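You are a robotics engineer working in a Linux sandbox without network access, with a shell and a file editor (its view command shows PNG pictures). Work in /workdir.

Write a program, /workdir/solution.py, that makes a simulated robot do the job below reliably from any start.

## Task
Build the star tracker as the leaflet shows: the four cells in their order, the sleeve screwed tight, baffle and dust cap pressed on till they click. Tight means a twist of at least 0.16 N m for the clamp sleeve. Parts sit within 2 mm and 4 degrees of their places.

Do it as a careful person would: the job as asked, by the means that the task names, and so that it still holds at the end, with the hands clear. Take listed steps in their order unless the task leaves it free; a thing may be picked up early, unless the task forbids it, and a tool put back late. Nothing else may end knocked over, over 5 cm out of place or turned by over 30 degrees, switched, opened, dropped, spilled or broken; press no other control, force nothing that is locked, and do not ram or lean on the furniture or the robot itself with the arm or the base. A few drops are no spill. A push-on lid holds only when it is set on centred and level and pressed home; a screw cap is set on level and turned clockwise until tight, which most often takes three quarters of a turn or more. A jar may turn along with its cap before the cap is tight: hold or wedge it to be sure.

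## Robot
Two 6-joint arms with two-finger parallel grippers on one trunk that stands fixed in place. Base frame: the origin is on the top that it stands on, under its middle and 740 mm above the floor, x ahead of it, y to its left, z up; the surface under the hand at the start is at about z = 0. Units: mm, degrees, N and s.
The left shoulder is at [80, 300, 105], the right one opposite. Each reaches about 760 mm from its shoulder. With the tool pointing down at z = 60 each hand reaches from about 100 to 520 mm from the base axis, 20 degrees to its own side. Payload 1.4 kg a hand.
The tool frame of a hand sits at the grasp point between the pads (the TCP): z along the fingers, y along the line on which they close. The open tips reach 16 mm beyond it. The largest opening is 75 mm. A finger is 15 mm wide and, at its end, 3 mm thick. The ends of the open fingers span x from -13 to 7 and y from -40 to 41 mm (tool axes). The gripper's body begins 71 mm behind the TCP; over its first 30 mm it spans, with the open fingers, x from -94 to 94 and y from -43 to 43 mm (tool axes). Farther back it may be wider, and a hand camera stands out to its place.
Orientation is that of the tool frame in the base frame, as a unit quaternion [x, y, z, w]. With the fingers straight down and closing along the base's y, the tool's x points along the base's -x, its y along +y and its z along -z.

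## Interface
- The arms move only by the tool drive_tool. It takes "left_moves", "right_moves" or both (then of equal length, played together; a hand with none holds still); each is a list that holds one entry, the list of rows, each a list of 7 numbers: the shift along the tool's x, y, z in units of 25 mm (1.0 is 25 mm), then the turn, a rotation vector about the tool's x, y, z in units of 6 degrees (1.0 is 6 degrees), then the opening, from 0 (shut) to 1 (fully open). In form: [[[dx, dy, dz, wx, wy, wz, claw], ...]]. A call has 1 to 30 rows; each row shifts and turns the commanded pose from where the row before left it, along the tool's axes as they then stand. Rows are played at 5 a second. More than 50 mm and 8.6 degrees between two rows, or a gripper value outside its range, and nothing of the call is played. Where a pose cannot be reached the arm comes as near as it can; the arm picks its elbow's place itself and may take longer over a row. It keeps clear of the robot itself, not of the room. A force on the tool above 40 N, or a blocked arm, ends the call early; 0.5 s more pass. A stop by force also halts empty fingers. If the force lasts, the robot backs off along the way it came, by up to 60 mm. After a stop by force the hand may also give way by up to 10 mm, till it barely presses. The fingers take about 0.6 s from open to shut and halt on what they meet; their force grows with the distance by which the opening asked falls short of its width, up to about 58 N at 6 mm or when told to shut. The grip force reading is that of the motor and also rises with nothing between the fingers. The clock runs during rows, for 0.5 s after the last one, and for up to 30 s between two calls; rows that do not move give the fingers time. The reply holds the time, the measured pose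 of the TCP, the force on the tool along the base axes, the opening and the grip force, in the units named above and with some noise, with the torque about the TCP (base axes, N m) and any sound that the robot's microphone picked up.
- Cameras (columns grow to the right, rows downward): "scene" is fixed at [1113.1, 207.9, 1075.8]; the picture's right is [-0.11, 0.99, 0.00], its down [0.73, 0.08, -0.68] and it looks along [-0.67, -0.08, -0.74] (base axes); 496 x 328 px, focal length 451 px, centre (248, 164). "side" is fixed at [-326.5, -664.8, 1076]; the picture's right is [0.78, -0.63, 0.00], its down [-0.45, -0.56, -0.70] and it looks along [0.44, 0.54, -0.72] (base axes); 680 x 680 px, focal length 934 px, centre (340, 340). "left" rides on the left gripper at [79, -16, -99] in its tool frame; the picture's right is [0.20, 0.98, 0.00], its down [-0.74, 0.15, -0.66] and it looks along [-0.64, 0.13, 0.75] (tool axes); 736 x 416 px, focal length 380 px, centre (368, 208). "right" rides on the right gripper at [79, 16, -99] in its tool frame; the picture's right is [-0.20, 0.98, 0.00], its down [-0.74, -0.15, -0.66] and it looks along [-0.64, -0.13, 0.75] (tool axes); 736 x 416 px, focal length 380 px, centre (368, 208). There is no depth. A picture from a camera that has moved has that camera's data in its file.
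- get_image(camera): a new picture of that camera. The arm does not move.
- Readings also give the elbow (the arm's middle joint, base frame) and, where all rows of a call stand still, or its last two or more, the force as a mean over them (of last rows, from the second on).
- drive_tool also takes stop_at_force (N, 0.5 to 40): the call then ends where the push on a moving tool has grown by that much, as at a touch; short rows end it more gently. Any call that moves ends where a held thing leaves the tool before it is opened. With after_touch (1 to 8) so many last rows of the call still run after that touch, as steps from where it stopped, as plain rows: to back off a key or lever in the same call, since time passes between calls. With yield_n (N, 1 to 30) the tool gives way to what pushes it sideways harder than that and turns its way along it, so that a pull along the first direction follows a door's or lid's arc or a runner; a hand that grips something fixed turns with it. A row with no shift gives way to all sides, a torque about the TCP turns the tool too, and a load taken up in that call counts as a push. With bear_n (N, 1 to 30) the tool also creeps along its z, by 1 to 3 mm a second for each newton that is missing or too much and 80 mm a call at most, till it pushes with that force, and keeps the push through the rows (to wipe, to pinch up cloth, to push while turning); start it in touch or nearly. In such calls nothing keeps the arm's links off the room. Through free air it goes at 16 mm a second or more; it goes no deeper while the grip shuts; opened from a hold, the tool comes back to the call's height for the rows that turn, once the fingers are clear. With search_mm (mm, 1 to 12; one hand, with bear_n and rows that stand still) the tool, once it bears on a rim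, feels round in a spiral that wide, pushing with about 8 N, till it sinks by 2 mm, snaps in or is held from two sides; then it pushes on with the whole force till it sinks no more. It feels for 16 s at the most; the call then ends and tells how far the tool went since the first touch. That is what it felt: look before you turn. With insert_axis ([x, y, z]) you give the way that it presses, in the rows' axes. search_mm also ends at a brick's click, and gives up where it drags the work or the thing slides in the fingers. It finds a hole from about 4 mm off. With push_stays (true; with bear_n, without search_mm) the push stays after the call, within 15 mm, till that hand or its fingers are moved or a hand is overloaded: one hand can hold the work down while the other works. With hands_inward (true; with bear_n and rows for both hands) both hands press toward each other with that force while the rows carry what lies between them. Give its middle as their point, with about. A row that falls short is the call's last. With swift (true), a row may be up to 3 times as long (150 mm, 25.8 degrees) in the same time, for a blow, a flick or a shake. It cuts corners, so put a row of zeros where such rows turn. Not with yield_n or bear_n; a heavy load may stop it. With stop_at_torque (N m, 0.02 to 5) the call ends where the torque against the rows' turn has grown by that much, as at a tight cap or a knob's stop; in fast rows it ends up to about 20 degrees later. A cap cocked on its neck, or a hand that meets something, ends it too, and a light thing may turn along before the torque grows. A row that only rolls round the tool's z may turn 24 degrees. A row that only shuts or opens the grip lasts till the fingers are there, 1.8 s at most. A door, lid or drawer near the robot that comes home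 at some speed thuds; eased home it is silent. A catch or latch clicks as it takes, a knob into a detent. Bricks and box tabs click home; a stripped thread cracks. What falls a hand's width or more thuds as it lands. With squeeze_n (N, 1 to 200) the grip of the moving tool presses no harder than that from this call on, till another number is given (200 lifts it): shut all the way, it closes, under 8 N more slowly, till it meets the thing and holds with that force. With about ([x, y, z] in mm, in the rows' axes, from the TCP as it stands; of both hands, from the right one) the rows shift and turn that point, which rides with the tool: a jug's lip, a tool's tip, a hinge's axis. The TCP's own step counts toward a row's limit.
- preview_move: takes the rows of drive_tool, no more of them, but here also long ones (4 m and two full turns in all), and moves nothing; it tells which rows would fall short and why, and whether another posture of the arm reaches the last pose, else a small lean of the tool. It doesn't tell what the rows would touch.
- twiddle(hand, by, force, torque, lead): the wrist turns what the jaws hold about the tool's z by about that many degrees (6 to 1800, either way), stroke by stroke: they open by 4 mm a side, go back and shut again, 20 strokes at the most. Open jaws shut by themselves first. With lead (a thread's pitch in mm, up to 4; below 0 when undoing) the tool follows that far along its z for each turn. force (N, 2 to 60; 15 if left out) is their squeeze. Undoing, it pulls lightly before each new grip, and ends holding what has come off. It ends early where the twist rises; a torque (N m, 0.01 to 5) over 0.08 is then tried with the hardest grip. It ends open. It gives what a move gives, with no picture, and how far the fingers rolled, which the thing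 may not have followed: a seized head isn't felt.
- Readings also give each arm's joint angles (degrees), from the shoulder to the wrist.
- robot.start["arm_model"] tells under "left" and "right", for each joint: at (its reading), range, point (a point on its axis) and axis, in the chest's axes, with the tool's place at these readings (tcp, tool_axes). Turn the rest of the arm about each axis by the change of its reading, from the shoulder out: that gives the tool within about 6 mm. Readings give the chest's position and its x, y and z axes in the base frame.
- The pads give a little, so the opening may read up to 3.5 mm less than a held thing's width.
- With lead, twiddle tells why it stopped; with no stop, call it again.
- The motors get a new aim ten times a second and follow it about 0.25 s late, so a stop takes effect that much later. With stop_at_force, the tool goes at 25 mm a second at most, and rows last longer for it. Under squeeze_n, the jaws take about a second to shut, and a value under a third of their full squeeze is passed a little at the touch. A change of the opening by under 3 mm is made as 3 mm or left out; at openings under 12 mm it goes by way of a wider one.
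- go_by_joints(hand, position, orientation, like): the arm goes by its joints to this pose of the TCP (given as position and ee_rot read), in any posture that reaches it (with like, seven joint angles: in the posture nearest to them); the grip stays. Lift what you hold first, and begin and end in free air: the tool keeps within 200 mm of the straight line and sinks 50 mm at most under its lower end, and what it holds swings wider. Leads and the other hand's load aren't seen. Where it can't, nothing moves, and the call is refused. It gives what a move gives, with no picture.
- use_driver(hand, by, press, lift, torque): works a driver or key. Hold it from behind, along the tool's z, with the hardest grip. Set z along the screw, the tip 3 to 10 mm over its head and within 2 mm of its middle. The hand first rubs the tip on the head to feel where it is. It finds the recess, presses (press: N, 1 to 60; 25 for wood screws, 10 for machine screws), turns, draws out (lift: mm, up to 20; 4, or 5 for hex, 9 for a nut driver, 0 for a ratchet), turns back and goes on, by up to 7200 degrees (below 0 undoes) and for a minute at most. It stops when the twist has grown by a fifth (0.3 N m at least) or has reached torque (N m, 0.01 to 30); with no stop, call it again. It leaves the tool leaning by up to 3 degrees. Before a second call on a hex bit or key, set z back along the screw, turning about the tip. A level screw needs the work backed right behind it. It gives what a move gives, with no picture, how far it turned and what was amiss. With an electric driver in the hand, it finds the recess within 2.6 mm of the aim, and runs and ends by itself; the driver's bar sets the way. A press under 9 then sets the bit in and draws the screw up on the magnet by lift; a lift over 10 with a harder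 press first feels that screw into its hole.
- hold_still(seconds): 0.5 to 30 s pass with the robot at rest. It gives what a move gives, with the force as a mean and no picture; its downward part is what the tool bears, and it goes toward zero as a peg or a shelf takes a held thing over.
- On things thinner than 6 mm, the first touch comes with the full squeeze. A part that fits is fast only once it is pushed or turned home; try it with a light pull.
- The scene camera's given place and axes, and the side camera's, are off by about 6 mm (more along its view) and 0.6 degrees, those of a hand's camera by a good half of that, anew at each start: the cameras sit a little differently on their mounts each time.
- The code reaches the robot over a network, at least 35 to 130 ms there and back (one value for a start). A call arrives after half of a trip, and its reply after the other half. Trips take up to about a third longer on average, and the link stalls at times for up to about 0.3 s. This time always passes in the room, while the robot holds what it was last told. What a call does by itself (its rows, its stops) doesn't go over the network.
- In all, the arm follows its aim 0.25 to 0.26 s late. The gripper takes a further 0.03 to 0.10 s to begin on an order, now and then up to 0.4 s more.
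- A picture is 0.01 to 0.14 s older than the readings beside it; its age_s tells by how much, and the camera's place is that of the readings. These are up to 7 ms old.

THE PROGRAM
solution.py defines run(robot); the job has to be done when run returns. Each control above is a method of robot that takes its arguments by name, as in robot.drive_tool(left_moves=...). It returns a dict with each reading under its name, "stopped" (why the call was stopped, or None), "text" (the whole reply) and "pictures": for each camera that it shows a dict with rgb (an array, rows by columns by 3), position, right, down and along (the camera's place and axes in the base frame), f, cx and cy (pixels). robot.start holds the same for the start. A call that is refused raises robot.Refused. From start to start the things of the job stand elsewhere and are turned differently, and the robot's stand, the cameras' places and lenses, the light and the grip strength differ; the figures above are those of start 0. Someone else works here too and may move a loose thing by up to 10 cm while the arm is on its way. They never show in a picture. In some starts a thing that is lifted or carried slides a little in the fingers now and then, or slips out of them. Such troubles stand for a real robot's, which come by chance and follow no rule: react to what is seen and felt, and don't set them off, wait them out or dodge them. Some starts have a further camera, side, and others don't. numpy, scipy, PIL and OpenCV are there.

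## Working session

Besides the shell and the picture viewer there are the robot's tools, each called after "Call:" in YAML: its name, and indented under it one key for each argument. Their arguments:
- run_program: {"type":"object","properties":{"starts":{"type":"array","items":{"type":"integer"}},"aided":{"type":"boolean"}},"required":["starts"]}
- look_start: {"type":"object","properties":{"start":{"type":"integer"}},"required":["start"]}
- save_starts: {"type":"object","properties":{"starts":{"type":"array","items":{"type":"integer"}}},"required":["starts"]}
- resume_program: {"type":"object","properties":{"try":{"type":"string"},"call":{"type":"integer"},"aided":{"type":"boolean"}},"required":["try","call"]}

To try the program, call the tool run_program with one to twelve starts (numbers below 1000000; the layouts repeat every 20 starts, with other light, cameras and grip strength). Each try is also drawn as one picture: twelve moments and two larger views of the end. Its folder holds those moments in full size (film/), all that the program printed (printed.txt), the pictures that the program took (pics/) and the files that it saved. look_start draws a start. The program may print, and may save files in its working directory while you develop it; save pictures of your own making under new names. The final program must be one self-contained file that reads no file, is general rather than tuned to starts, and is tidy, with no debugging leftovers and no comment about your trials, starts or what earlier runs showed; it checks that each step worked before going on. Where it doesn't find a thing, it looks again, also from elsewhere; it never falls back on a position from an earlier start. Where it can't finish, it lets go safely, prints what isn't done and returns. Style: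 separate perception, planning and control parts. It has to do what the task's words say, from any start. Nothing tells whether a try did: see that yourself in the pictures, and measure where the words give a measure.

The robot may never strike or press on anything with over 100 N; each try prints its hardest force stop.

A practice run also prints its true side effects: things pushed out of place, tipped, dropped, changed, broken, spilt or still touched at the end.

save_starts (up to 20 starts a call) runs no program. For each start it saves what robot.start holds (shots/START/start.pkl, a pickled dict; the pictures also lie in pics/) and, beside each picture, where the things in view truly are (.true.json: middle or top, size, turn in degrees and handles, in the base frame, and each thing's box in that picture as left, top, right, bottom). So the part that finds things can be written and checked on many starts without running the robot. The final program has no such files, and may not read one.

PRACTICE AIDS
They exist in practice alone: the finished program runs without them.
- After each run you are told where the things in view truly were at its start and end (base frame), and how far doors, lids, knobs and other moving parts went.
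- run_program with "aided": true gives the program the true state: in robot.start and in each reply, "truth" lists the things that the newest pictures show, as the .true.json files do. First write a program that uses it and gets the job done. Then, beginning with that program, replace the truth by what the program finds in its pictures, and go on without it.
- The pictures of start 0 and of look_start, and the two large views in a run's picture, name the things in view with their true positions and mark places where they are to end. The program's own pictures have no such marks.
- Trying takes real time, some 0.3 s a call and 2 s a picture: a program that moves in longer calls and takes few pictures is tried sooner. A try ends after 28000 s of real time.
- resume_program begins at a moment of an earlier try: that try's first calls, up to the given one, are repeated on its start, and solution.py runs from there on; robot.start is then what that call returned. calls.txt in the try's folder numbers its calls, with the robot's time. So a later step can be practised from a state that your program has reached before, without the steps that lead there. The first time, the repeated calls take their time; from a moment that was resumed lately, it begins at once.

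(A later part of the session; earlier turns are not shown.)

```bash
cd /workdir; cat src/p3_scene.py
```

```text
from p2_view import *  # build: drop


class Calibration:
    """A Kalman filter over the arms' errors and the jig's place.

    For each arm it holds six joint offsets and a small step of the hand; then x, y and turn of the jig.
    """

    ARM = {"left": slice(0, 12), "right": slice(12, 24)}
    JIG = slice(24, 27)

    def __init__(self, kinematics, hands):
        self.kinematics, self.hands = kinematics, hands
        self.state = np.zeros(27)
        arm = [1.5, 1.5, 1.0, 2.0, 2.0, 2.0] + [0.8] * 3 + [0.3] * 3
        self.covariance = np.diag(np.r_[arm, arm, 40, 40, 15] ** 2)

    def offsets(self, side):
        return self.state[self.ARM[side]][:6]

    def hand_step(self, side):
        return from_twist(self.state[self.ARM[side]][6:])

    def tool(self, side, q):
        return self.kinematics[side].forward(q + self.offsets(side)) @ self.hand_step(side)

    def joints(self, side, T):
        return self.kinematics[side].inverse(T @ inv(self.hand_step(side))) - self.offsets(side)

    def camera(self, side, q):
        return self.tool(side, q) @ self.hands[side].mount

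    def jig(self):
        x, y, yaw = self.state[self.JIG]
        return pose(turn(2, yaw), (x, y, 0))

    def effect(self, side, q, point, of_jig):
        """How errors of the state displace a thing at this point, as the hand's camera sees it."""
        tool, A = self.tool(side, q), np.zeros((6, 27))
        at_tool = np.c_[self.kinematics[side].jacobian(q), np.kron(np.eye(2), tool[:3, :3])]
        A[:, self.ARM[side]] = -carried(point - tool[:3, 3]) @ at_tool
        A[[0, 1, 5], self.JIG] = np.eye(3) * of_jig
        return A

    def doubt(self, side, q, point, of_jig=False):
        """Covariance of that displacement."""
        A, lever = self.effect(side, q, point, of_jig), carried(point - self.camera(side, q)[:3, 3])
        return A @ self.covariance @ A.T + lever @ spread([0.7] * 3 + [0.15] * 3) @ lever.T

    def learn(self, side, q, match, of_jig=False):
        gain = self.covariance @ self.effect(side, q, match.expected[:3, 3], of_jig).T @ match.prior
        self.state += gain @ offset(match.pose, match.expected)
        self.covariance -= gain @ (inv(match.prior) - inv(match.prior + match.information / 2)) @ gain.T

    def drift(self, side):
        """The offsets change a little with posture and load."""
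        joints = np.arange(27)[self.ARM[side]][:6]
        self.covariance[joints, joints] += 0.06 ** 2


class Sighting:
    """Where a camera saw a thing; the place follows later corrections of that camera."""

    def __init__(self, calibration, side, q, T):
        self.calibration, self.side, self.q = calibration, side, q
        self.relative = inv(calibration.camera(side, q)) @ T

    @property
    def pose(self):
        return self.calibration.camera(self.side, self.q) @ self.relative


class Glance:
    """A picture from a hand's camera, with the joints' readings of that moment."""

    def __init__(self, calibration, side, picture, q, gap):
        self.calibration, self.side, self.q = calibration, side, q
        self.view = View(picture, calibration.camera(side, q))
        hand = calibration.hands[side]
        self.view.hide([apply(self.tool, solid) for solid in hand.solids(gap)], hand.white)

    @property
    def tool(self):
        return self.calibration.tool(self.side, self.q)

    def refresh(self):
        self.view.camera = self.calibration.camera(self.side, self.q)

    def match(self, shape, guesses, reach, own, others, of_jig=False):
        """The best fit from these guesses; `own(T)` tells how far the thing may be from a guess."""
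        doubt = self.calibration.doubt(self.side, self.q, guesses[0][:3, 3], of_jig)
        reach = min(45.0, reach + 2.5 * np.sqrt(np.linalg.eigvalsh(doubt[:3, :3])[-1]))
        slid = sorted(((*self.view.slide(shape, T, reach, others), T) for T in guesses), key=lambda s: -s[1])
        matches = [self.view.fit(shape, start, T, own(T) + self.calibration.doubt(self.side, self.q, T[:3, 3], of_jig),
                                 others) for start, score, T in slid[:4] if score > 0.25]
        return max(matches, key=lambda m: m.quality, default=None)

    def keep(self, match, learn, of_jig=False):
        sighting = Sighting(self.calibration, self.side, self.q, match.pose)
        if learn and match.surprise < 5:
            self.calibration.learn(self.side, self.q, match, of_jig)
            self.refresh()
        return sighting


def on_table(T):
    """How a part that rests on the table may differ from the pose T."""
    return spread([25, 25, 0.2, 0.2, 0.2, 0.2 if abs(T[2, 2]) > 0.9 else 12])


def anyhow(T):
    """The same for a part that may lean on something."""
    return spread([20, 20, 5, 0, 0, 0]) + spread([0, 0, 0, 10, 10, 0.1], T[:3, :3])


def believable(match, in_sight=0.45):
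    return (match is not None and match.in_sight > in_sight and match.colour_share > 0.75
            and match.quality > 0.42)


class Scene:
    """What is known of the table: jig, leaflet, the loose parts, those in a hand and those built in."""

    def __init__(self, calibration):
        self.calibration = calibration
        self.jig = None
        self.leaflet = None
        self.loose = {}
        self.last_place = {}
        self.fallen = set()
        self.held = {}
        self.taken_as = None
        self.built = []

    def stack(self):
        shape = JIG
        for part in self.built:
            shape = shape.topped(part.shape, part.seat)
        return shape

    def place(self, part):
        """A loose part's pose; one that rests on the table is set exactly on it."""
        T = self.loose[part].pose
        if part in self.fallen:
            return T
        tilt = 90 * round(angle_between(T[:3, 2], UP) / 90)
        return part.resting(part.centre(T) * [1, 1, 0], tilt, bearing(T[:3, 2]) * (tilt == 90))

    def missing(self):
        known = [*self.loose, *self.built, *(part for part, _ in self.held.values())]
        return [part for part in PARTS if part not in known]

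    def over_stack(self, point):
        return norm((point - self.calibration.jig()[:3, 3])[:2]) < 25 and point[2] > 45

    def sits(self, part, proud):
        """Whether a loose part was seen to sit square on the stack, at most that much above its seat."""
        if part not in self.loose:
            return False
        T = inv(self.jig.pose) @ self.loose[part].pose
        if self.over_stack(self.loose[part].pose[:3, 3]): print("   sits", part.name, part.centre(T) - part.shape.middle - [0, 0, part.seat], round(angle_between(T[:3, 2], UP), 1))  # debug
        miss = part.centre(T) - part.shape.middle - UP * part.seat
        return norm(miss[:2]) < 2.2 and -2.5 < miss[2] < proud + 2.2 and angle_between(T[:3, 2], UP) < 4.5

    def lose(self, part):
        self.last_place[part] = part.centre(self.loose.pop(part).pose)

    def pick_up(self, side, part, tool):
        """The fingers centre the part and set its axis square to the line on which they close."""
        T = inv(tool) @ self.loose.pop(part).pose
        R = upright_turn(T[:3, 2], T[:3, 2] * [1, 0, 1]) @ T[:3, :3]
        self.taken_as = pose(R, part.centre(T) * [1, 0, 1] - R @ part.shape.middle)
        self.held[side] = part, self.taken_as

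    def put_down(self, side, q):
        part, grip = self.held.pop(side)
        T = self.calibration.tool(side, q) @ grip
        self.loose[part] = Sighting(self.calibration, side, q, T)
        if self.over_stack(T[:3, 3]) or T[2, 3] > 40:
            self.fallen.add(part)
        else:
            self.fallen.discard(part)

    def drop(self, side, q):
        part, _ = self.held.pop(side)
        self.last_place[part] = self.calibration.tool(side, q)[:3, 3] * [1, 1, 0] + 15 * UP
        self.fallen.add(part)

    def build_in(self, part):
        del self.loose[part]
        self.built.append(part)

    def around(self, glance, but=None):
        """The things near the picture that may hide others."""
        things = [(part.shape, self.place(part)) for part in self.loose if part is not but] + [(MAST, np.eye(4))]
        if self.jig and but is not JIG:
            things.append((self.stack(), self.calibration.jig()))
        part, grip = self.held.get(glance.side, (but, None))
        if part is not but:
            things.append((part.shape, glance.tool @ grip))
        return [(shape, T) for shape, T in things if glance.view.shows(apply(T, shape.middle), shape.span)]

    def vacant(self, part, point):
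        """Whether a missing part may be here."""
        taken = [(other.centre(self.place(other)), 28) for other in self.loose] + [(np.zeros(3), 70)]
        taken += [(arm.foot, 70) for arm in self.calibration.kinematics.values()]
        taken += [(self.calibration.jig()[:3, 3], 62)] * (part not in self.fallen)
        return (0 < point[0] < 560 and abs(point[1]) < 600
                and all(norm((point - place)[:2]) > room for place, room in taken))

    def find_jig(self, glances):
        best = 0.5
        for glance in glances:
            for point in glance.view.patches(GOLD, 35, 4):
                guesses = [pose(turn(2, yaw), point * [1, 1, 0]) for yaw in (-20, -10, 0, 10, 20)]
                match = glance.match(JIG, guesses, 20, lambda T: spread([30, 30, 0.1, 0.1, 0.1, 10]), [])
                if believable(match, 0.6) and match.quality * match.in_sight ** 0.5 > best:
                    best, first = match.quality * match.in_sight ** 0.5, glance
                    self.calibration.state[Calibration.JIG] = *match.pose[:2, 3], bearing(match.pose[:3, 0])
        return best > 0.5 and self.see_jig(first)

    def see_jig(self, glance):
        T, shape = self.calibration.jig(), self.stack()
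        glance.refresh()
        if not any(glance.view.shows(apply(T, k * shape.middle), 20) for k in (0.5, 1, 2)):
            return False
        match = glance.match(shape, [T], 0, lambda T: spread([0.1] * 6), self.around(glance, JIG), True)
        print("   jig", match)  # debug
        if not (believable(match, 0.0) and match.points > 60 and match.surprise < 6):
            return False
        self.jig = glance.keep(match, True, True)
        return True

    def see_loose(self, glance, part):
        """Looks for a known part where it was, and forgets it if that place is in sight and empty."""
        T, view, others = self.place(part), glance.view, self.around(glance, part)
        distance = norm(part.centre(T) - view.camera[:3, 3])
        if not view.shows(part.centre(T)) or distance > 420:
            return False
        points, _, whole = view.usable_outline(part.shape, T, others)
        if len(points) < 0.55 * len(view.outline(part.shape, T)[0]):
            return False
        match = glance.match(part.shape, [T], 6, anyhow if part in self.fallen else on_table, others)
        if self.over_stack(T[:3, 3]):
            seat = self.jig.pose @ pose(p=(0, 0, part.seat + part.proud))
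            seated = glance.match(part.shape, [seat], 3, lambda T: spread([0.7, 0.7, 2, 1.5, 1.5, 0.1]), others)
            print("   seated?", seated, match)  # debug
            if believable(seated) and (not believable(match) or seated.quality > 0.9 * match.quality):
                match = seated
        if believable(match):
            self.loose[part] = glance.keep(match, part not in self.fallen)
        elif distance < 330:
            print("   lost", part.name, match)  # debug
            self.lose(part)
        return believable(match)

    def see_held(self, glance):
        """Finds how the part sits in the fingers, where it may have slid."""
        part, grip = self.held[glance.side]
        view, tool, others = glance.view, glance.tool, self.around(glance, part)

        def fitted(start, expected, sigmas):
            lever = carried(tool[:3, :3] @ (expected[:3, 3] - (0, 0, 8)))
            return view.fit(part.shape, start, tool @ expected, lever @ spread(sigmas, tool[:3, :3]) @ lever.T,
                            others, (12, 10, 8, 6, 5, 4, 3, 2, 2))

        match = fitted(tool @ grip, self.taken_as, [1.5, 0.7, 1.5, 1, 1.5, 1])
        print("   held", match)  # debug
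        if match.quality < 0.5 or match.surprise > 3.5:
            guesses = [tool @ pose(p=(0, 0, 8)) @ pose(turn(1, a)) @ pose(p=(0, 0, -8)) @ grip for a in (0, -12, 12, -25, 25)]
            starts = [view.slide(part.shape, T, 14, others)[0] for T in guesses]
            slid = max((fitted(T, inv(tool) @ T, [5, 1, 5, 2, 8, 2]) for T in starts), key=lambda m: m.quality)
            print("   slid?", slid)  # debug
            if slid.quality > match.quality + 0.05:
                match, self.taken_as = slid, inv(tool) @ slid.pose
        if believable(match, 0.3):
            self.held[glance.side] = part, inv(tool) @ match.pose
        return believable(match, 0.3)

    def search(self, glance, part):
        """The best match for a part anywhere in the picture."""
        others, matches = self.around(glance), []
        for point in glance.view.patches(*part.clue):
            if not self.vacant(part, point):
                continue
            ways = [(90, heading) for heading in range(0, 360, 20)] if part is SLEEVE else [(0, 0)]
            if part in self.fallen:
                ways = [(0, 0), (180, 0)] + [(90, heading) for heading in range(0, 360, 20)]
            guesses = [part.resting(point * [1, 1, 0], *way) for way in ways]
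            matches.append(glance.match(part.shape, guesses, 25 if len(ways) > 1 else 15,
                                        anyhow if part in self.fallen else on_table, others))
        matches = [m for m in matches if believable(m) and self.vacant(part, part.centre(m.pose))]
        return max(matches, key=lambda m: m.quality, default=None)

    def find_missing(self, glances):
        for glance in glances:
            glance.refresh()
        found = []
        for part in self.missing():
            for glance in glances:
                if match := self.search(glance, part):
                    found.append((match, glance, part))
                    if match.quality > 0.68 and match.in_sight > 0.85:
                        break
        for match, glance, part in sorted(found, key=lambda f: -f[0].quality * min(1, f[0].in_sight / 0.85)):
            if part not in self.loose and self.vacant(part, part.centre(match.pose)):
                self.loose[part] = glance.keep(match, False)
                print("   found", part.name, to_twist(match.pose), match)  # debug

    def find_leaflet(self, glances):
        """Tries places of the board until its print matches the pictures."""
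        across, slope, colours = np.array(LEAFLET_PRINT).T
        spots = np.c_[0 * across, across, slope] @ turn(1, LEAFLET_LEAN).T
        x, y, yaw = (v.ravel() for v in np.meshgrid(np.arange(380, 680, 7), np.arange(-420, 421, 7),
                                                    np.arange(-24, 25, 4)))
        boards, score = pose(turn(2, yaw), np.c_[x, y, 0 * x]), 0
        points = np.einsum("nij,kj->nki", boards[:, :3, :3], spots) + boards[:, None, :3, 3]
        for glance in glances:
            glance.refresh()
            kinds = glance.view.at(glance.view.kinds, glance.view.project(points))
            score += np.where(kinds & colours, np.where(colours < BLACK, 1.0, 0.2), -0.5 * (kinds > 0)).sum(1)
        self.leaflet_score = score.max()  # build: drop
        if score.max() > 6:
            self.leaflet = boards[score.argmax()]

    def take_in(self, glance):
        """Brings all up to date with a picture, and returns the things that it shows."""
        seen = [self.held[glance.side][0]] if glance.side in self.held and self.see_held(glance) else []
        seen += [JIG] * self.see_jig(glance)
        seen += [part for part in list(self.loose) if self.see_loose(glance, part)]
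        missing = self.missing()
        self.find_missing([glance])
        return seen + [part for part in missing if part in self.loose]

    def take_in_all(self, glances):
        if self.jig or self.find_jig(glances):
            for glance in glances:
                self.see_jig(glance)
            self.find_missing(glances)
            for glance in glances:
                glance.refresh()
                for part in list(self.loose):
                    self.see_loose(glance, part)
            self.find_missing(glances)
            self.find_leaflet(glances)
```

```bash
cd /workdir; cat src/p4_plan.py
```

```text
from p3_scene import *  # build: drop


# ======================================================================================
# Planning
# ======================================================================================

OPEN = 75.0
OTHER = {"left": "right", "right": "left"}
STAND_OFF, LIFT, HOVER = 60.0, 45.0, 22.0

# Postures of the left arm: the hand's bearing, distance and height from its foot, its heading and tilt.
DRAWN_IN, PARK = (0, 210, 160, 0, 10), (35, 200, 160, 35, 8)
SURVEY = [(40, 200, 155, -55, 3), (15, 180, 155, 15, 6), (-30, 180, 155, -30, 6), (-70, 180, 155, -70, 6),
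          (-40, 270, 190, -60, 22)]
FURTHER_LOOKS = [(-60, 250, 150, -120, 10), (-70, 310, 150, -70, 5), (-40, 260, 150, 20, 5),
                 (-5, 260, 150, 60, 5), (0, 200, 150, 65, 20), (15, 220, 150, 90, 20)]

# Balls that cover a finger (x, distance outward from its pad, z, radius) and the rest of the hand.
FINGER_BALLS = np.array([(6, 1, 15, 1), (-6, 1, 14, 1), (4, 3, -12, 4), (-27, 2, -12, 3), (-50, 2, -36, 3),
                         (0, 9, -35, 8), (-25, 8, -38, 8), (-5, 13, -58, 12), (-35, 13, -58, 12),
                         (-70, 8, -55, 9), (-86, 12, -62, 10)], float)
HAND_BALLS = np.array([(-15, -27, -85, 18), (-15, 0, -85, 18), (-15, 27, -85, 18), (-73, -25, -85, 20),
                       (-73, 25, -85, 20), (-44, -25, -88, 20), (-44, 25, -88, 20), (-44, 0, -120, 38),
                       (-44, 0, -166, 40), (15, 5, -115, 14), (48, 10, -115, 14), (83, 17, -105, 26)], float)


def backed(T, distance):
    return T @ pose(p=(0, 0, -distance))


def spins(step=15):
    return pose(turn(2, np.arange(0, 360, step)))


def carry_along(G, part, old, new):
    """The tool pose G, taken along with a round part from its old pose to the new one."""
    R = upright_turn(old[:3, 2], new[:3, 2])
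    return pose(R, part.centre(new) - R @ part.centre(old)) @ G


def grasps(part):
    """Tool poses in the part's frame that close across its axis, at various angles to it."""
    poses = []
    for foot, hold, least, most in part.bands:
        depth = min(hold - foot, 16)
        contact = np.array([1.3 - 0.47 * depth, 0, 15.5 - depth])
        for angle in np.arange(-175, 176, 7):
            if least <= abs(angle) <= most:
                G = tool_pose((0, 0, hold), 0, angle) @ pose(p=-contact)
                lowest = apply(G, np.array([Hand.TIP, Hand.TIP_BACK]))[:, 2].min()
                poses.append(shifted(G, UP * max(0, foot - lowest)))
    return np.array(poses)


def tilt_of(G):
    return np.degrees(np.arctan2(-G[..., 2, 0], -G[..., 2, 2]))


Fetch = namedtuple("Fetch", "side pose opening relay")


class Room:
    """The obstacles for one arm."""

    def __init__(self, scene, side, other_arm, but=None, on_stack=False):
        self.balls = other_arm
        self.cylinders = [(np.eye(4), *tube[1:4]) for tube in MAST.tubes]
        self.cylinders += [(pose(p=arm.foot), 48, 0, 100) for arm in scene.calibration.kinematics.values()]
        self.cylinders += [(scene.place(part), part.radius, 0, part.height)
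                           for part in scene.loose if part is not but]
        self.cylinders += [(pose(p=place * [1, 1, 0]), part.radius, 0, part.height)
                           for part, place in scene.last_place.items() if part in scene.missing()]
        self.boxes = [(pose(p=arm.foot), (-36, -100, 0), (36, 100, 6))
                      for arm in scene.calibration.kinematics.values()]
        if not scene.jig:
            self.boxes.append((np.eye(4), (0, -600, 0), (600, 600, 65)))
        else:
            jig = scene.calibration.jig()
            self.boxes += [(jig, *JIG.boxes[i][:2]) for i in (0, 3, 5)]
            if not on_stack:
                self.cylinders.append((jig, 33 if SLEEVE in scene.built else 28, 0, 2 * scene.stack().middle[2] + 3))
        if scene.leaflet is not None:
            half = LEAFLET_WIDTH / 2 + 10
            self.boxes.append((scene.leaflet @ pose(turn(1, LEAFLET_LEAN)), (-5, -half, 0), (150, half, LEAFLET_SLOPE)))
        else:
            self.boxes.append((pose(turn(1, LEAFLET_LEAN), (490, 0, 0)), (0, -500, 0), (150, 500, LEAFLET_SLOPE)))

    def distance(self, points):
        flat = points.reshape(-1, 3)
        nearest = (cdist(flat, self.balls[:, :3]) - self.balls[:, 3]).min(1)
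        for T, radius, foot, top in self.cylinders:
            x, y, z = T[:3, :3].T @ (flat - T[:3, 3]).T
            out, beyond = np.hypot(x, y) - radius, np.maximum(foot - z, z - top)
            nearest = np.minimum(nearest, np.where((out > 0) & (beyond > 0), np.hypot(out, beyond),
                                                   np.maximum(out, beyond)))
        for T, low, high in self.boxes:
            local = T[:3, :3].T @ (flat - T[:3, 3]).T
            beyond = np.maximum(np.c_[list(low)] - local, local - np.c_[list(high)])
            nearest = np.minimum(nearest, norm(np.maximum(beyond, 0), axis=0) + np.minimum(beyond.max(0), 0))
        return nearest.reshape(points.shape[:-1])


class Planner:
    """Chooses arms, grasps and routes. It counts on the idle arm being parked."""

    def __init__(self, scene):
        self.scene, self.calibration = scene, scene.calibration
        self.random = np.random.default_rng(0)
        self.whim = 0.0

    def posture(self, side, view):
        azimuth, distance, height, heading, tilt = view
        arm, mirror = self.calibration.kinematics[side], 1 if side == "left" else -1
        return arm.inverse(tool_pose(arm.foot + turn(2, mirror * azimuth) @ (distance, 0, height),
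                                     mirror * heading, tilt))

    def body(self, side, q, gap=OPEN, load=None):
        """Centres and radii of balls over the arm, those of hand and load first, and how many these are."""
        fingers = FINGER_BALLS + [0, gap / 2, 0, 0]
        balls = [fingers, fingers * [1, -1, 1, 1], HAND_BALLS * [1, self.calibration.hands[side].near, 1, 1]]
        if load:
            part, grip = load
            rims = [turn(2, a) @ (part.radius, 0, z) for a in range(0, 360, 45) for z in (2, part.height - 2)]
            balls.append(np.c_[apply(grip, np.array(rims)), np.full(len(rims), 2)])
        balls = np.vstack(balls)
        true = q + self.calibration.offsets(side)
        (shoulder, elbow, pitch, yaw), T = self.calibration.kinematics[side].chain(true)
        motor = yaw + 55 * (turn(2, true[..., 0]) @ turn(1, true[..., 1:4].sum(-1) - 90))[..., 2]
        arm = [motor, pitch, (2 * pitch + elbow) / 3, (pitch + 2 * elbow) / 3, elbow]
        hand = balls[:, :3] @ np.swapaxes(T[..., :3, :3], -1, -2) + T[..., None, :3, 3]
        upper = [(2 * elbow + shoulder) / 3, (elbow + 2 * shoulder) / 3, shoulder]
        return (np.concatenate([hand, np.stack(arm + upper, -2)], -2),
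                np.r_[balls[:, 3], 35, 40, 40, 40, 50, 42, 42, 55], len(balls))

    def room(self, side, but=None, on_stack=False):
        centres, radii, _ = self.body(OTHER[side], self.posture(OTHER[side], PARK))
        return Room(self.scene, side, np.c_[centres, radii][radii > 8], but, on_stack)

    def clearance(self, side, q, room, gap=OPEN, load=None):
        """Room left around the arm, and between each ball and the table."""
        centres, radii, hand = self.body(side, q, gap, load)
        own = norm(centres[..., :hand, None, :] - centres[..., None, -3:, :], axis=-1) - radii[-3:]
        free = room.distance(centres[..., :-3, :]) - radii[:-3]
        return (np.minimum(free.min(-1), (own.min(-1) - radii[:hand]).min(-1)),
                centres[..., :-3, 2] - radii[:-3])

    def strain(self, side, poses, room, gap=OPEN):
        """How awkward each series of tool poses is; infinite where it can't be done."""
        q = self.calibration.joints(side, poses)
        margin = self.calibration.kinematics[side].margin(q).min(-1)
        cost = np.full(margin.shape, np.inf)
        fit = (margin > 4) & (poses[..., 2, 3].min(-1) > 0)
        if fit.any():
            q = q[fit]
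            free, height = self.clearance(side, q, room, gap)
            tips = np.zeros(height.shape[-1])
            tips[[0, 1, len(FINGER_BALLS), len(FINGER_BALLS) + 1]] = 14
            free, height, low = free.min(-1), (height + tips).min((-1, -2)), height.min((-1, -2))
            cost[fit] = (np.maximum(16 - margin[fit], 0) ** 2 / 15 + np.maximum(24 - free, 0) ** 2 / 15
                         + np.maximum(18 - height, 0) ** 2 / 15 + np.abs(q[:, 0, 4:]) @ (0.03, 0.015)
                         + np.maximum(35 - q[..., 2].min(-1), 0) / 8
                         + np.where((free > 3) & (low > 3), 0, np.inf) + self.whim * self.random.random(len(q)))
        return cost

    @staticmethod
    def least(cost, G):
        """For each grasp, the least cost over its spins, and the tool pose that has it."""
        best = np.arange(len(cost)), cost.argmin(1)
        return cost[best], G[best]

    def at_rest(self, side, T, grips, room, gap=OPEN):
        """Taking up or setting down a part at T with each of these grasps."""
        level = pose(turn(2, bearing(T[:3, 2])) @ turn(1, angle_between(T[:3, 2], UP)), T[:3, 3])
        G = level @ spins() @ grips[:, None]
        slope = np.degrees(np.arcsin(np.abs(G[..., 2, 1]).clip(0, 1)))
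        cost, sensible = np.full(slope.shape, np.inf), (slope < 20) & (G[..., 2, 2] < -0.4)
        series = G[sensible]
        series = np.stack([series, backed(series, STAND_OFF / 2), backed(series, STAND_OFF),
                           shifted(series, UP * LIFT)], 1)
        cost[sensible] = self.strain(side, series, room, gap) + 0.3 * slope[sensible]
        return self.least(cost, G)

    def at_seat(self, side, part, grips):
        """Setting a part on the stack with each of these grasps; the camera is to see the stack under it."""
        G = shifted(self.calibration.jig(), UP * part.seat) @ spins() @ grips[:, None]
        series = np.stack([G, shifted(G, UP * (part.rim - part.seat + HOVER)), backed(G, STAND_OFF)], 2)
        cameras = grips @ self.calibration.hands[side].mount
        toward = cameras[:, :3, 3] * [1, 1, 0]
        under = 22 * toward / norm(toward, axis=1, keepdims=True) - 28 * UP - cameras[:, :3, 3]
        _, down, along = np.einsum("nij,ni->jn", cameras[:, :3, :3], under)
        cost = (np.maximum(0.15 * (10 - tilt_of(grips)), 0.04 * (tilt_of(grips) - 10))
                + 150 * np.maximum(-down / along - 0.54, 0))
        return self.least(self.strain(side, series, self.room(side, part, True)) + cost[:, None], G)

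    def free_spots(self, part):
        """Poses in which the part could be set down, clear of all else."""
        x, y = (v.ravel() for v in np.meshgrid(np.arange(170, 420, 35), np.arange(-380, 381, 40)))
        spots = np.c_[x, y, 0 * x]
        spots = spots[self.room("left", part).distance(spots + 7 * UP) > part.height / 2 + 55]
        spots = spots[self.random.permutation(len(spots))[:25]]
        ways = [(0, 0)] + [(90, heading) for heading in range(0, 360, 30)] * (part is SLEEVE)
        return [part.resting(spot, *way) for spot in spots for way in ways]

    def taking(self, side, part, grips, room):
        """Costs, tool poses and openings for each grasp; where room is short, it opens less or grips higher."""
        narrow = min(OPEN, 2 * part.radius + 12)
        options = [(*self.at_rest(side, self.scene.place(part), shifted(grips, UP * higher), room, gap), gap, extra)
                   for gap, higher, extra in ((OPEN, 0, 0), (narrow, 0, 4), (OPEN, 3.5, 4), (narrow, 3.5, 8))]
        costs = np.array([cost + extra for cost, _, _, extra in options])
        return costs.min(0), [(options[k][1][i], options[k][2]) for i, k in enumerate(costs.argmin(0))]

    def fetch(self, part):
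        """How to take a loose part, and where to set it down first if that gives a much better grasp."""
        grips, on_stack = grasps(part), self.scene.over_stack(part.centre(self.scene.place(part)))
        ways = {side: self.taking(side, part, grips, self.room(side, part, on_stack)) for side in OTHER}
        take = {side: ways[side][0] for side in OTHER}
        seat = {side: self.at_seat(side, part, grips)[0] for side in OTHER}

        def cheapest(first, second):
            return min(((first[side] + second[side]).min(), side, (first[side] + second[side]).argmin())
                       for side in OTHER)

        best, relay = cheapest(take, seat), None
        print("fetch", part.name, best)  # debug
        if best[0] > min(map(min, take.values())) + min(map(min, seat.values())) + 22:
            rooms = {side: self.room(side, part) for side in OTHER}
            for T in self.free_spots(part):
                there = {side: self.at_rest(side, T, grips, rooms[side])[0] for side in OTHER}
                cost, side, index = cheapest(take, there)
                cost += cheapest(there, seat)[0] + 18
                if cost < best[0]:
                    best, relay = (cost, side, index), T
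            print("   relay", best, relay is not None and to_twist(relay))  # debug
        cost, side, index = best
        if not np.isfinite(cost):
            raise Trouble(f"no way to take the {part.name}")
        print("   angle", round(tilt_of(grips[index])), ways[side][1][index][1], self.calibration.joints(side, ways[side][1][index][0]))  # debug
        return Fetch(side, *ways[side][1][index], relay)

    def seat(self, side, part, grip):
        """The tool pose that seats a held part, or None."""
        cost, G = self.at_seat(side, part, inv(grip)[None])
        return G[0] if np.isfinite(cost[0]) else None

    def set_down(self, side, part, grip, wish=None):
        """The tool pose that sets a held part on the table, as wished if that can be done."""
        room = self.room(side, part)
        for spots in ([wish] * (wish is not None), self.free_spots(part)):
            options = [self.at_rest(side, T, inv(grip)[None], room) for T in spots]
            cost, G = min(options, key=lambda option: option[0][0], default=([np.inf], None))
            if np.isfinite(cost[0]):
                return G[0]
        raise Trouble(f"no place to set the {part.name} down")

    def best_of(self, poses, costs, rooms):
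        """The arm and the index of the least awkward series of poses."""
        cost, side, index = min((cost.min(), side, cost.argmin()) for side in OTHER
                                for cost in [self.strain(side, poses, rooms[side]) + costs(side)])
        print("best_of", side, cost, self.calibration.joints(side, poses[index, 0]))  # debug
        if not np.isfinite(cost):
            raise Trouble("no arm gets there")
        return side, index

    def on_axis(self, part, sweep):
        """The arm and the grasp, in the part's frame, for work on the top part; it may turn `sweep` either way."""
        grips = grasps(part)
        grips = (spins(10)[:, None] @ grips[np.abs(tilt_of(grips) - 27) < 22]).reshape(-1, 4, 4)
        T = shifted(self.calibration.jig(), UP * part.seat)
        G = T @ pose(turn(2, np.array([sweep, 0, -sweep]))) @ grips[:, None]
        series = np.concatenate([G, backed(G, STAND_OFF)[:, ::2]], 1)

        def costs(side):
            away = T[:3, 3] - self.calibration.kinematics[side].foot
            askew = (bearing(-G[:, 1, :3, 0]) - bearing(away) + 180) % 360 - 180
            return 0.1 * (tilt_of(grips) - grips[:, 2, 3]) + 0.05 * np.abs(askew) + 0.01 * norm(away[:2])

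        side, index = self.best_of(series, costs, {side: self.room(side, part, True) for side in OTHER})
        return side, grips[index]

    def lookout(self, point, avoid):
        """An arm and a tool pose whose camera looks at the point from a heading unlike those to avoid."""
        heading, tilt = (v.ravel() for v in np.meshgrid(np.arange(-180, 180, 15), (-5, 5, 15, 25)))
        poses = tool_pose(point, heading, tilt) @ pose(p=(50, 0, -105))
        alike = sum(np.maximum(60 - np.abs((heading - h + 180) % 360 - 180), 0) for h in avoid)
        side, index = self.best_of(poses[:, None], lambda side: alike + 0.05 * np.abs(tilt),
                                   {side: self.room(side) for side in OTHER})
        return side, poses[index], heading[index]

    def hemmed_in(self, side, q):
        return self.clearance(side, q, self.room(side))[0] < 14 or self.calibration.tool(side, q)[2, 3] < 45

    def route(self, side, start, goal, gap, load):
        """Joint waypoints between the two that keep a margin from all things, or as much as the ends allow."""
        room, arm = self.room(side), self.calibration.kinematics[side]
        reach = np.array([5.0, 5.0, 4.5, 3.0, 3.0, 1.5])

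        def free(q):
            around, height = self.clearance(side, q, room, gap, load)
            return np.minimum(around, height.min(-1))

        def length(vias):
            return norm(np.diff([start, *vias, goal], axis=0) * reach, axis=1).sum()

        def slack(vias):
            ends = [start, *vias, goal]
            q = np.vstack([np.linspace(a, b, 2 + int(norm((b - a) * reach) / 15)) for a, b in zip(ends, ends[1:])])
            gone = np.r_[0, np.cumsum(norm(np.diff(q, axis=0) * reach, axis=1))]
            there = free(q)
            need = np.minimum(np.minimum(there[0] + 0.15 * gone, there[-1] + 0.15 * (gone[-1] - gone)) - 3, 25)
            return (there - need).min()

        def via(share, scatter):
            raised = self.random.uniform(0, 2) * scatter * np.array([0, -1, -0.3, 0.3, 0, 0])
            q = start + share * (goal - start) + raised + self.random.normal(0, scatter / 2, 6)
            return q.clip(arm.LIMITS[:, 0] + 6, arm.LIMITS[:, 1] - 6)

        best = slack([]), []
        for scatter in (8, 16, 30):
            if best[0] >= 0:
                break
            options = [[via(self.random.random(), scatter)] for _ in range(40)]
            options += [[via(self.random.uniform(0, 0.3), scatter), via(self.random.uniform(0.7, 1), scatter)]
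                        for _ in range(120)]
            for vias in sorted(options, key=length):
                best = max(best, (slack(vias), vias), key=lambda option: option[0])
                if best[0] >= 0:
                    break
        if best[1] or best[0] < 0: print("route", side, round(best[0], 1), len(best[1]), round(length(best[1])), round(length([])))  # debug
        if best[0] < -8:
            raise Trouble("no free way")
        return best[1]
```

```bash
cd /workdir; cat src/p5_control.py src/p6_task.py
```

```text
from p4_plan import *  # build: drop


# ======================================================================================
# Control
# ======================================================================================

class Link:
    """The robot, with its latest readings and the number of clicks that it has heard."""

    def __init__(self, robot):
        self.robot, self.readings, self.clicks = robot, robot.start, 0

    def call(self, control, **arguments):
        try:
            reply = getattr(self.robot, control)(**arguments)
        except self.robot.Refused as refusal:
            raise Trouble(str(refusal))
        if "left_position" in reply:
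            self.readings = reply
        self.clicks += any(sound in str(reply.get("heard")) for sound in ("snap", "click"))
        return reply

    def tool(self, side):
        return pose(Rotation.from_quat(self.readings[side + "_ee_rot"]).as_matrix(), self.readings[side + "_position"])

    def mount(self, side):
        """The camera's nominal pose on the tool; to be asked before the first move."""
        picture = self.robot.start["pictures"][side]
        axes = Rotation.from_matrix(np.array([picture[k] for k in ("right", "down", "along")]).T)
        return inv(self.tool(side)) @ pose(axes.as_matrix(), picture["position"])


class Arm:
    """Moves one arm. Its joints stick: each stops short of its command by a lag that is learnt as it goes."""

    LAGS = {1: np.array([0.4, 0.95, 1.0, 1.35, 1.05, 0.85]), -1: -np.array([0.4, 1.3, 1.15, 1.35, 1.05, 0.7])}
    STIFFNESS = np.array([80, 80, 80, 10, 10, 10.0])

    def __init__(self, link, side, calibration):
        self.link, self.side, self.calibration = link, side, calibration
        self.kinematics = calibration.kinematics[side]
        self.command, self.opening = self.q, OPEN
        self.lags, self.ways = dict(self.LAGS), np.zeros(6)

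    def reading(self, name):
        return self.link.readings[f"{self.side}_{name}"]

    @property
    def q(self):
        """The joints' readings, made finer by the reading of the tool's pose."""
        mirror = 1 if self.side == "left" else -1
        q = (np.delete(self.reading("joint angles"), 2) - [0, 0, 0, 0, 90, 0]) * [-mirror, 1, 1, 1, mirror, -mirror]
        system = np.vstack([self.kinematics.jacobian(q), 1.5 * np.eye(6)])
        miss = offset(self.link.tool(self.side), self.kinematics.forward(q))
        return q + np.linalg.lstsq(system, np.r_[miss, np.zeros(6)], rcond=None)[0]

    @property
    def tool(self):
        return self.calibration.tool(self.side, self.q)

    @property
    def gap(self):
        return self.reading("finger_gap")

    def send(self, commands, **options):
        """Plays joint commands as rows."""
        commands = np.clip(commands, Kinematics.LIMITS[:, 0], Kinematics.LIMITS[:, 1])
        if np.isnan(commands).any():
            raise Trouble("a pose is out of reach")
        rows = []
        for command in commands:
            for count in range(1, 200):
                poses = self.kinematics.forward(np.linspace(self.command, command, count + 1))
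                steps = to_twist(inv(poses[:-1]) @ poses[1:])
                if norm(steps[:, :3], axis=1).max() < 40 and norm(steps[:, 3:], axis=1).max() < 8:
                    break
            rows += np.c_[steps[:, :3] / 25, steps[:, 3:] / 6, np.full(count, self.opening / OPEN)].tolist()
            self.command = command
        for first in range(0, len(rows), 30):
            reply = self.link.call("drive_tool", **{self.side + "_moves": [rows[first:first + 30]]}, **options)
            if reply["stopped"] or "out of reach" in reply["text"]:
                print("STOP", reply["stopped"], [l for l in reply["text"].split("\n") if "out of reach" in l])  # debug
                self.take_over(reset=not reply["stopped"])
                raise Trouble(reply["stopped"] or "a pose is out of reach")

    def take_over(self, reset):
        """Goes on from where the arm stands."""
        self.command, self.ways = self.q, np.zeros(6)
        if reset:
            T = self.kinematics.forward(self.command)
            self.link.call("go_by_joints", hand=self.side, position=T[:3, 3].tolist(),
                           orientation=Rotation.from_matrix(T[:3, :3]).as_quat().tolist())

    def lag(self, ways, otherwise):
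        return np.select([ways > 0, ways < 0], [self.lags[1], self.lags[-1]], otherwise)

    def note(self, before, ways, learn):
        self.ways = np.where(ways != 0, ways, self.ways)
        q = self.q
        for way, usual in self.LAGS.items():
            seen = np.clip(self.command - q, usual - 1, usual + 1)
            moving = learn & (ways == way) & ((q - before) * way > 0.2)
            self.lags[way] = self.lags[way] + 0.6 * moving * (seen - self.lags[way])

    def follow(self, waypoints, free=True):
        """Goes through joint waypoints and comes to rest; `free` tells that it touches nothing."""
        if np.isnan(waypoints).any():
            raise Trouble("a pose is out of reach")
        at = before = self.q
        lag, ways, commands = self.command - at, np.zeros(6), []
        for q in waypoints:
            moving = np.abs(q - at) > 0.2
            before = np.where(moving & (np.sign(q - at) != ways), at, before)
            ways, at = np.where(moving, np.sign(q - at), ways), np.where(moving, q, at)
            commands.append(at + self.lag(ways, lag))
        self.send(commands + commands[-1:] * 2)
        self.note(before, ways, free)

    def line(self, goal, step=10.0, free=True):
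        self.follow(self.calibration.joints(self.side, between(self.tool, goal, step)), free)

    def nudge(self, step, free):
        before, ways = self.q, np.sign(step)
        lag = self.command - before
        turning = (ways != 0) & (ways != self.ways)
        self.send([self.command + step + 0.9 * turning * (self.lag(ways, lag) - lag)] * 3)
        self.note(before, ways, free)

    def trim(self, goal, point, tolerances, tries, free=True):
        """Brings a point of the tool to where the goal pose has it, with as few joints as will do.

        tolerances: sideways, height, tilt and heading
        """
        weights = 1 / np.array(tolerances, float)[[0, 0, 1, 2, 2, 3]]
        for _ in range(tries):
            miss = offset(goal @ pose(p=point), self.tool @ pose(p=point)) * weights
            if max(norm(miss[:2]), abs(miss[2]), norm(miss[3:5]), abs(miss[5])) < 1:
                break
            J = weights[:, None] * (carried(self.tool[:3, :3] @ point) @ self.kinematics.jacobian(self.q))
            options = []
            for chosen in (np.arange(1, 64)[:, None] >> np.arange(6) & 1).astype(bool):
                step = np.zeros(6)
                step[chosen] = np.linalg.lstsq(J[:, chosen], miss, rcond=None)[0]
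                scatter = np.where(np.sign(step) == self.ways, 0.08, 0.16) * chosen * norm(J, axis=0)
                options.append((norm(miss - J @ step) ** 2 + norm(scatter) ** 2, step))
            self.nudge(min(options, key=lambda option: option[0])[1], free)

    def open(self, opening=OPEN):
        if abs(self.opening - opening) > 1 or abs(self.gap - opening) > 3:
            self.opening = opening
            self.send([self.command] * 3)

    def shut(self, squeeze):
        self.opening = 0.0
        self.send([self.command], squeeze_n=squeeze)
        self.send([self.command] * 2)

    def push_down(self, command, force):
        """Leans on what is under the hand, from the command that just touches it."""
        torques = self.kinematics.jacobian(self.q)[2] * -force * np.degrees(1e-3)
        self.send([command + np.degrees(torques / self.STIFFNESS)] * 3)
from p5_control import *  # build: drop


# ======================================================================================
# The task
# ======================================================================================

SQUEEZE, HARDEST = 40, 200
SWEEP = 45
TIGHT = 0.42


class Builder:
    """Does the steps of the leaflet, and looks after each whether it worked."""

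    def __init__(self, robot):
        self.link = Link(robot)
        chest = np.array(robot.start["chest position"]).round()
        kinematics = {side: Kinematics(robot.start["arm_model"][side], chest) for side in OTHER}
        self.calibration = Calibration(kinematics, {side: Hand(self.link.mount(side)) for side in OTHER})
        self.scene = Scene(self.calibration)
        self.planner = Planner(self.scene)
        self.arms = {side: Arm(self.link, side, self.calibration) for side in OTHER}

    # ---- moving about and looking

    def go(self, side, q):
        arm = self.arms[side]
        vias = self.planner.route(side, arm.q, q, arm.gap, self.scene.held.get(side))
        arm.follow([via for via in vias for _ in range(2)] + [q])

    def park(self, side):
        q = self.planner.posture(side, PARK)
        if np.abs(self.arms[side].q - q).max() > 3:
            self.go(side, q)

    def travel(self, side, T):
        self.park(OTHER[side])
        self.go(side, self.calibration.joints(side, T))

    def picture(self, side):
        self.calibration.drift(side)
        return self.link.call("get_image", camera=side)["pictures"][side], self.arms[side].q, self.arms[side].gap

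    def observe(self, side):
        """Takes a picture and returns the things that were found in it."""
        return self.scene.take_in(Glance(self.calibration, side, *self.picture(side)))

    def tour(self, views):
        """Pictures from these postures of both arms; they also show how the cameras sit."""
        glances = []
        for side in OTHER:
            self.park(OTHER[side])
            pictures = []
            for view in views:
                self.go(side, self.planner.posture(side, view))
                pictures.append(self.picture(side))
                self.calibration.hands[side].calibrate(pictures[-1][0], pictures[-1][2])
            glances += [Glance(self.calibration, side, *picture) for picture in pictures]
        return glances

    def survey(self):
        for side, arm in self.arms.items():
            arm.follow([self.planner.posture(side, view) for view in (DRAWN_IN, DRAWN_IN, PARK)])
        glances = []
        for views in (SURVEY, FURTHER_LOOKS):
            glances += self.tour(views)
            self.scene.take_in_all(glances)
            if (self.scene.jig and self.scene.leaflet is not None and not self.scene.missing()
                    and min(hand.agreement for hand in self.calibration.hands.values()) > 0.8):
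                break
        print("survey", [round(h.agreement, 2) for h in self.calibration.hands.values()], [p.name for p in self.scene.missing()], self.calibration.state)  # debug
        if not self.scene.jig:
            raise Trouble("the jig is not to be found")

    def find(self, part):
        """Looks for a missing part near its last place, then all over the table."""
        headings = []
        while part not in self.scene.loose and part in self.scene.last_place and len(headings) < 4:
            side, T, heading = self.planner.lookout(self.scene.last_place[part], headings)
            headings.append(heading)
            self.travel(side, T)
            self.observe(side)
        for side in OTHER:
            for view in SURVEY + FURTHER_LOOKS:
                if part in self.scene.loose:
                    return
                self.park(OTHER[side])
                self.go(side, self.planner.posture(side, view))
                self.observe(side)
        if part not in self.scene.loose:
            raise Trouble(f"the {part.name} is not to be found")

    # ---- taking and setting down

    def close_in(self, side, part, G, opening=OPEN):
        """Brings the open fingers round a loose part, to the tool pose G as the pictures correct it."""
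        arm, planned = self.arms[side], self.scene.place(part)

        def corrected():
            if part not in self.observe(side):
                raise Trouble(f"the {part.name} is not where it was")
            if norm(part.centre(self.scene.loose[part].pose) - part.centre(planned)) > 25:
                raise Trouble(f"the {part.name} has moved")
            return carry_along(G, part, planned, self.scene.loose[part].pose)

        self.travel(side, backed(G, STAND_OFF))
        goal = corrected()
        arm.open(opening)
        arm.line(backed(goal, 28))
        goal = corrected()
        arm.trim(backed(goal, 28), (0, 0, 28), (2, 3, 2, 4), 2)
        arm.line(goal, 7)
        arm.trim(goal, (0, 0, 10), (1.2, 1.0, 1.5, 4), 3)
        return goal

    def grasp(self, side, part, squeeze):
        self.arms[side].shut(squeeze)
        if not part.fits(self.arms[side].gap):
            self.scene.lose(part)
            raise Trouble(f"the fingers missed the {part.name}")

    def take(self, part):
        """Takes a part up; returns the arm, and the pose for it on the table if it needs another grasp."""
        self.find(part)
        fetch = self.planner.fetch(part)
        arm = self.arms[fetch.side]
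        self.close_in(fetch.side, part, fetch.pose, fetch.opening)
        tool = arm.tool
        self.grasp(fetch.side, part, SQUEEZE)
        self.scene.pick_up(fetch.side, part, tool)
        self.lift(fetch.side)
        return fetch.side, fetch.relay

    def lift(self, side):
        """Raises a held part straight up till it is clear, of the stack too if it is over it."""
        arm, (part, grip) = self.arms[side], self.scene.held[side]
        foot = (arm.tool @ grip)[:3, 3]
        rise = part.rim + HOVER - foot[2] if self.scene.over_stack(foot) else min(LIFT, 110 - foot[2])
        if rise > 2:
            arm.line(shifted(arm.tool, UP * rise))

    def release(self, side):
        """Lets go and draws the fingers back."""
        arm = self.arms[side]
        if side in self.scene.held:
            self.scene.put_down(side, arm.q)
        arm.open()
        arm.line(backed(arm.tool, STAND_OFF))

    def set_down(self, side, wish=None):
        arm = self.arms[side]
        self.see_held(side)
        part, grip = self.scene.held[side]
        G = self.planner.set_down(side, part, grip, wish)
        self.travel(side, shifted(G, UP * LIFT))
        self.see_held(side)
        G = carry_along(G, part, G @ self.scene.held[side][1], G @ grip)
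        arm.line(shifted(G, UP * 4), 7)
        arm.trim(G, (0, 0, 0), (4, 1, 2, 6), 2, free=False)
        self.release(side)
        self.link.call("hold_still", seconds=3)
        self.observe(side)

    def see_held(self, side):
        part = self.scene.held[side][0]
        seen = self.observe(side) if part.fits(self.arms[side].gap) else []
        if part not in seen:
            raise Trouble(f"the {part.name} is not seen in the hand")
        return seen

    # ---- building

    def aim(self, side, height):
        """The tool pose that has the held part upright on the stack's axis, with its foot at this height."""
        (part, grip), tool, jig = self.scene.held[side], self.arms[side].tool, self.scene.jig.pose
        return carry_along(tool, part, tool @ grip, jig @ pose(p=(0, 0, height)))

    def miss(self, side, height):
        """How far the held part is from there: sideways, in height, in tilt."""
        T = inv(self.scene.jig.pose) @ self.arms[side].tool @ self.scene.held[side][1]
        print("   miss", height, T[:3, 3] - [0, 0, height], round(angle_between(T[:3, 2], UP), 1), "grip", to_twist(self.scene.held[side][1]))  # debug
        return norm(T[:2, 3]), T[2, 3] - height, angle_between(T[:3, 2], UP)

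    def align(self, side, height, tolerance):
        """Looks and corrects until the held part hangs over the stack at this height."""
        arm = self.arms[side]
        for _ in range(6):
            if JIG not in self.see_held(side):
                raise Trouble("the jig is not seen")
            sideways, high, tilt = self.miss(side, height)
            if sideways < tolerance and abs(high) < 1 + tolerance and tilt < 2:
                return
            goal, foot = self.aim(side, height), self.scene.held[side][1][:3, 3]
            if max(sideways, abs(high)) > 5:
                arm.line(shifted(goal, UP * min(4, sideways)), 6)
            arm.trim(goal, foot, (0.6 * tolerance, 1, 1, 5), 4)
        if sideways > tolerance + 1:
            raise Trouble("the hand does not settle over the stack")

    def set_on(self, side):
        """Lowers the held part onto the stack and lets go of it."""
        arm = self.arms[side]
        self.see_held(side)
        part, grip = self.scene.held[side]
        G = self.planner.seat(side, part, grip)
        if G is None:
            return self.set_down(side)
        self.travel(side, shifted(G, UP * (part.rim - part.seat + HOVER)))
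        rest = part.seat + part.proud
        for _ in range(3):
            self.align(side, part.rim + 3.5, 0.8)
            heights = np.linspace(part.rim - 2, rest, 2 + int((part.rim - rest) / 14))
            for height in heights if part.rim - rest > 3.5 else [rest]:
                arm.trim(self.aim(side, height), self.scene.held[side][1][:3, 3], (0.7, 1.2, 1.2, 5), 2, free=False)
                if part.rim - height > 10 or height == rest:
                    self.see_held(side)
                    if self.miss(side, height)[1] > 4:
                        break
            if self.miss(side, rest)[1] < 2.5:
                break
            arm.line(self.aim(side, part.rim + 4), 5, free=False)
        self.release(side)
        self.observe(side)

    def mount(self, part):
        """Gets a part onto the stack, unless it sits there already."""
        for _ in range(4):
            if self.scene.sits(part, part.proud):
                return
            holder = [side for side, (held, _) in self.scene.held.items() if held is part]
            side, relay = (holder[0], None) if holder else self.take(part)
            if relay is None:
                self.set_on(side)
            else:
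                self.set_down(side, relay)
        if not self.scene.sits(part, part.proud):
            raise Trouble(f"the {part.name} does not sit right")

    def screw(self, part):
        """Turns the sleeve clockwise, stroke by stroke, until the twist shows that it is tight."""
        side, grip = self.planner.on_axis(part, SWEEP)
        arm = self.arms[side]
        T = shifted(self.calibration.jig(), self.scene.place(part)[:3, 3] - self.calibration.jig()[:3, 3])
        start = self.close_in(side, part, T @ pose(turn(2, SWEEP)) @ grip)
        axis = pose(p=part.centre(self.scene.loose[part].pose))

        def turned(*angles):
            return self.calibration.joints(side, axis @ pose(turn(2, -np.array(angles))) @ inv(axis) @ start)

        for stroke in range(20):
            self.grasp(side, part, SQUEEZE)
            angle, twist, twists = 0, 0, []
            while angle < 2 * SWEEP and twist < TIGHT:
                step = 10 if twist < 0.19 else 3
                arm.follow(turned(angle + step / 2, angle + step), free=False)
                angle, twist = angle + step, arm.reading("moment")[2]
                twists.append(twist)  # debug
            print("stroke", stroke, twists)  # debug
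            if twist >= TIGHT:
                break
            arm.open()
            arm.follow(turned(*np.linspace(angle, 0, 13)[1:]))
            arm.trim(start, (0, 0, 0), (1.2, 2, 2, 5), 2)
        arm.follow(turned(angle - 3), free=False)
        self.release(side)
        self.observe(side)
        if twist < TIGHT:
            raise Trouble("the sleeve does not get tight")

    def press(self, part, clicks):
        """Takes a part that rests on the stack and presses it home, harder and harder, until it clicks."""
        side, grip = self.planner.on_axis(part, 0)
        arm = self.arms[side]
        T = shifted(self.calibration.jig(), self.scene.place(part)[:3, 3] - self.calibration.jig()[:3, 3])
        self.close_in(side, part, T @ grip)
        self.grasp(side, part, HARDEST)
        touching = arm.command
        for force in range(8, 45, 4):
            arm.push_down(touching, force)
            print("   push", force, arm.reading("ft_force"), arm.gap, self.link.clicks)  # debug
            if self.link.clicks > clicks or arm.reading("ft_force")[2] > 35:
                break
        arm.push_down(touching, 0)
        arm.ways[:] = 0
        self.release(side)
        self.observe(side)
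        if self.link.clicks == clicks:
            raise Trouble(f"the {part.name} does not click")

    def install(self, part):
        clicks = self.link.clicks
        for attempt in range(8):
            self.planner.whim = 4.0 * attempt
            try:
                print("==", part.name, attempt, self.link.readings["t"])  # debug
                self.mount(part)
                if part is SLEEVE:
                    self.screw(part)
                elif part not in CELLS:
                    self.press(part, clicks)
                return self.scene.build_in(part)
            except Trouble as trouble:
                print("TROUBLE", trouble)  # debug
                last = trouble
                self.recover()
        raise last

    def recover(self):
        """Brings both hands into the clear after a step has gone wrong."""
        for side, arm in self.arms.items():
            if side in self.scene.held and not self.scene.held[side][0].fits(arm.gap):
                self.scene.drop(side, arm.q)
            if side in self.scene.held:
                self.lift(side)
            elif self.planner.hemmed_in(side, arm.q):
                self.release(side)
            else:
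                arm.open()

    def build(self):
        self.survey()
        for part in PARTS:
            self.install(part)

    def finish(self):
        """Sets down what is held and takes the hands away."""
        for side in OTHER:
            try:
                if side in self.scene.held:
                    self.set_down(side)
                self.park(side)
            except Trouble as trouble:
                print(f"The {side} hand is not parked: {trouble}.")


def run(robot):
    builder = Builder(robot)
    try:
        builder.build()
    except Trouble as trouble:
        left = ", ".join(part.name for part in PARTS if part not in builder.scene.built)
        print(f"Stopped: {trouble}. Not fitted: {left}.")
    builder.finish()
```

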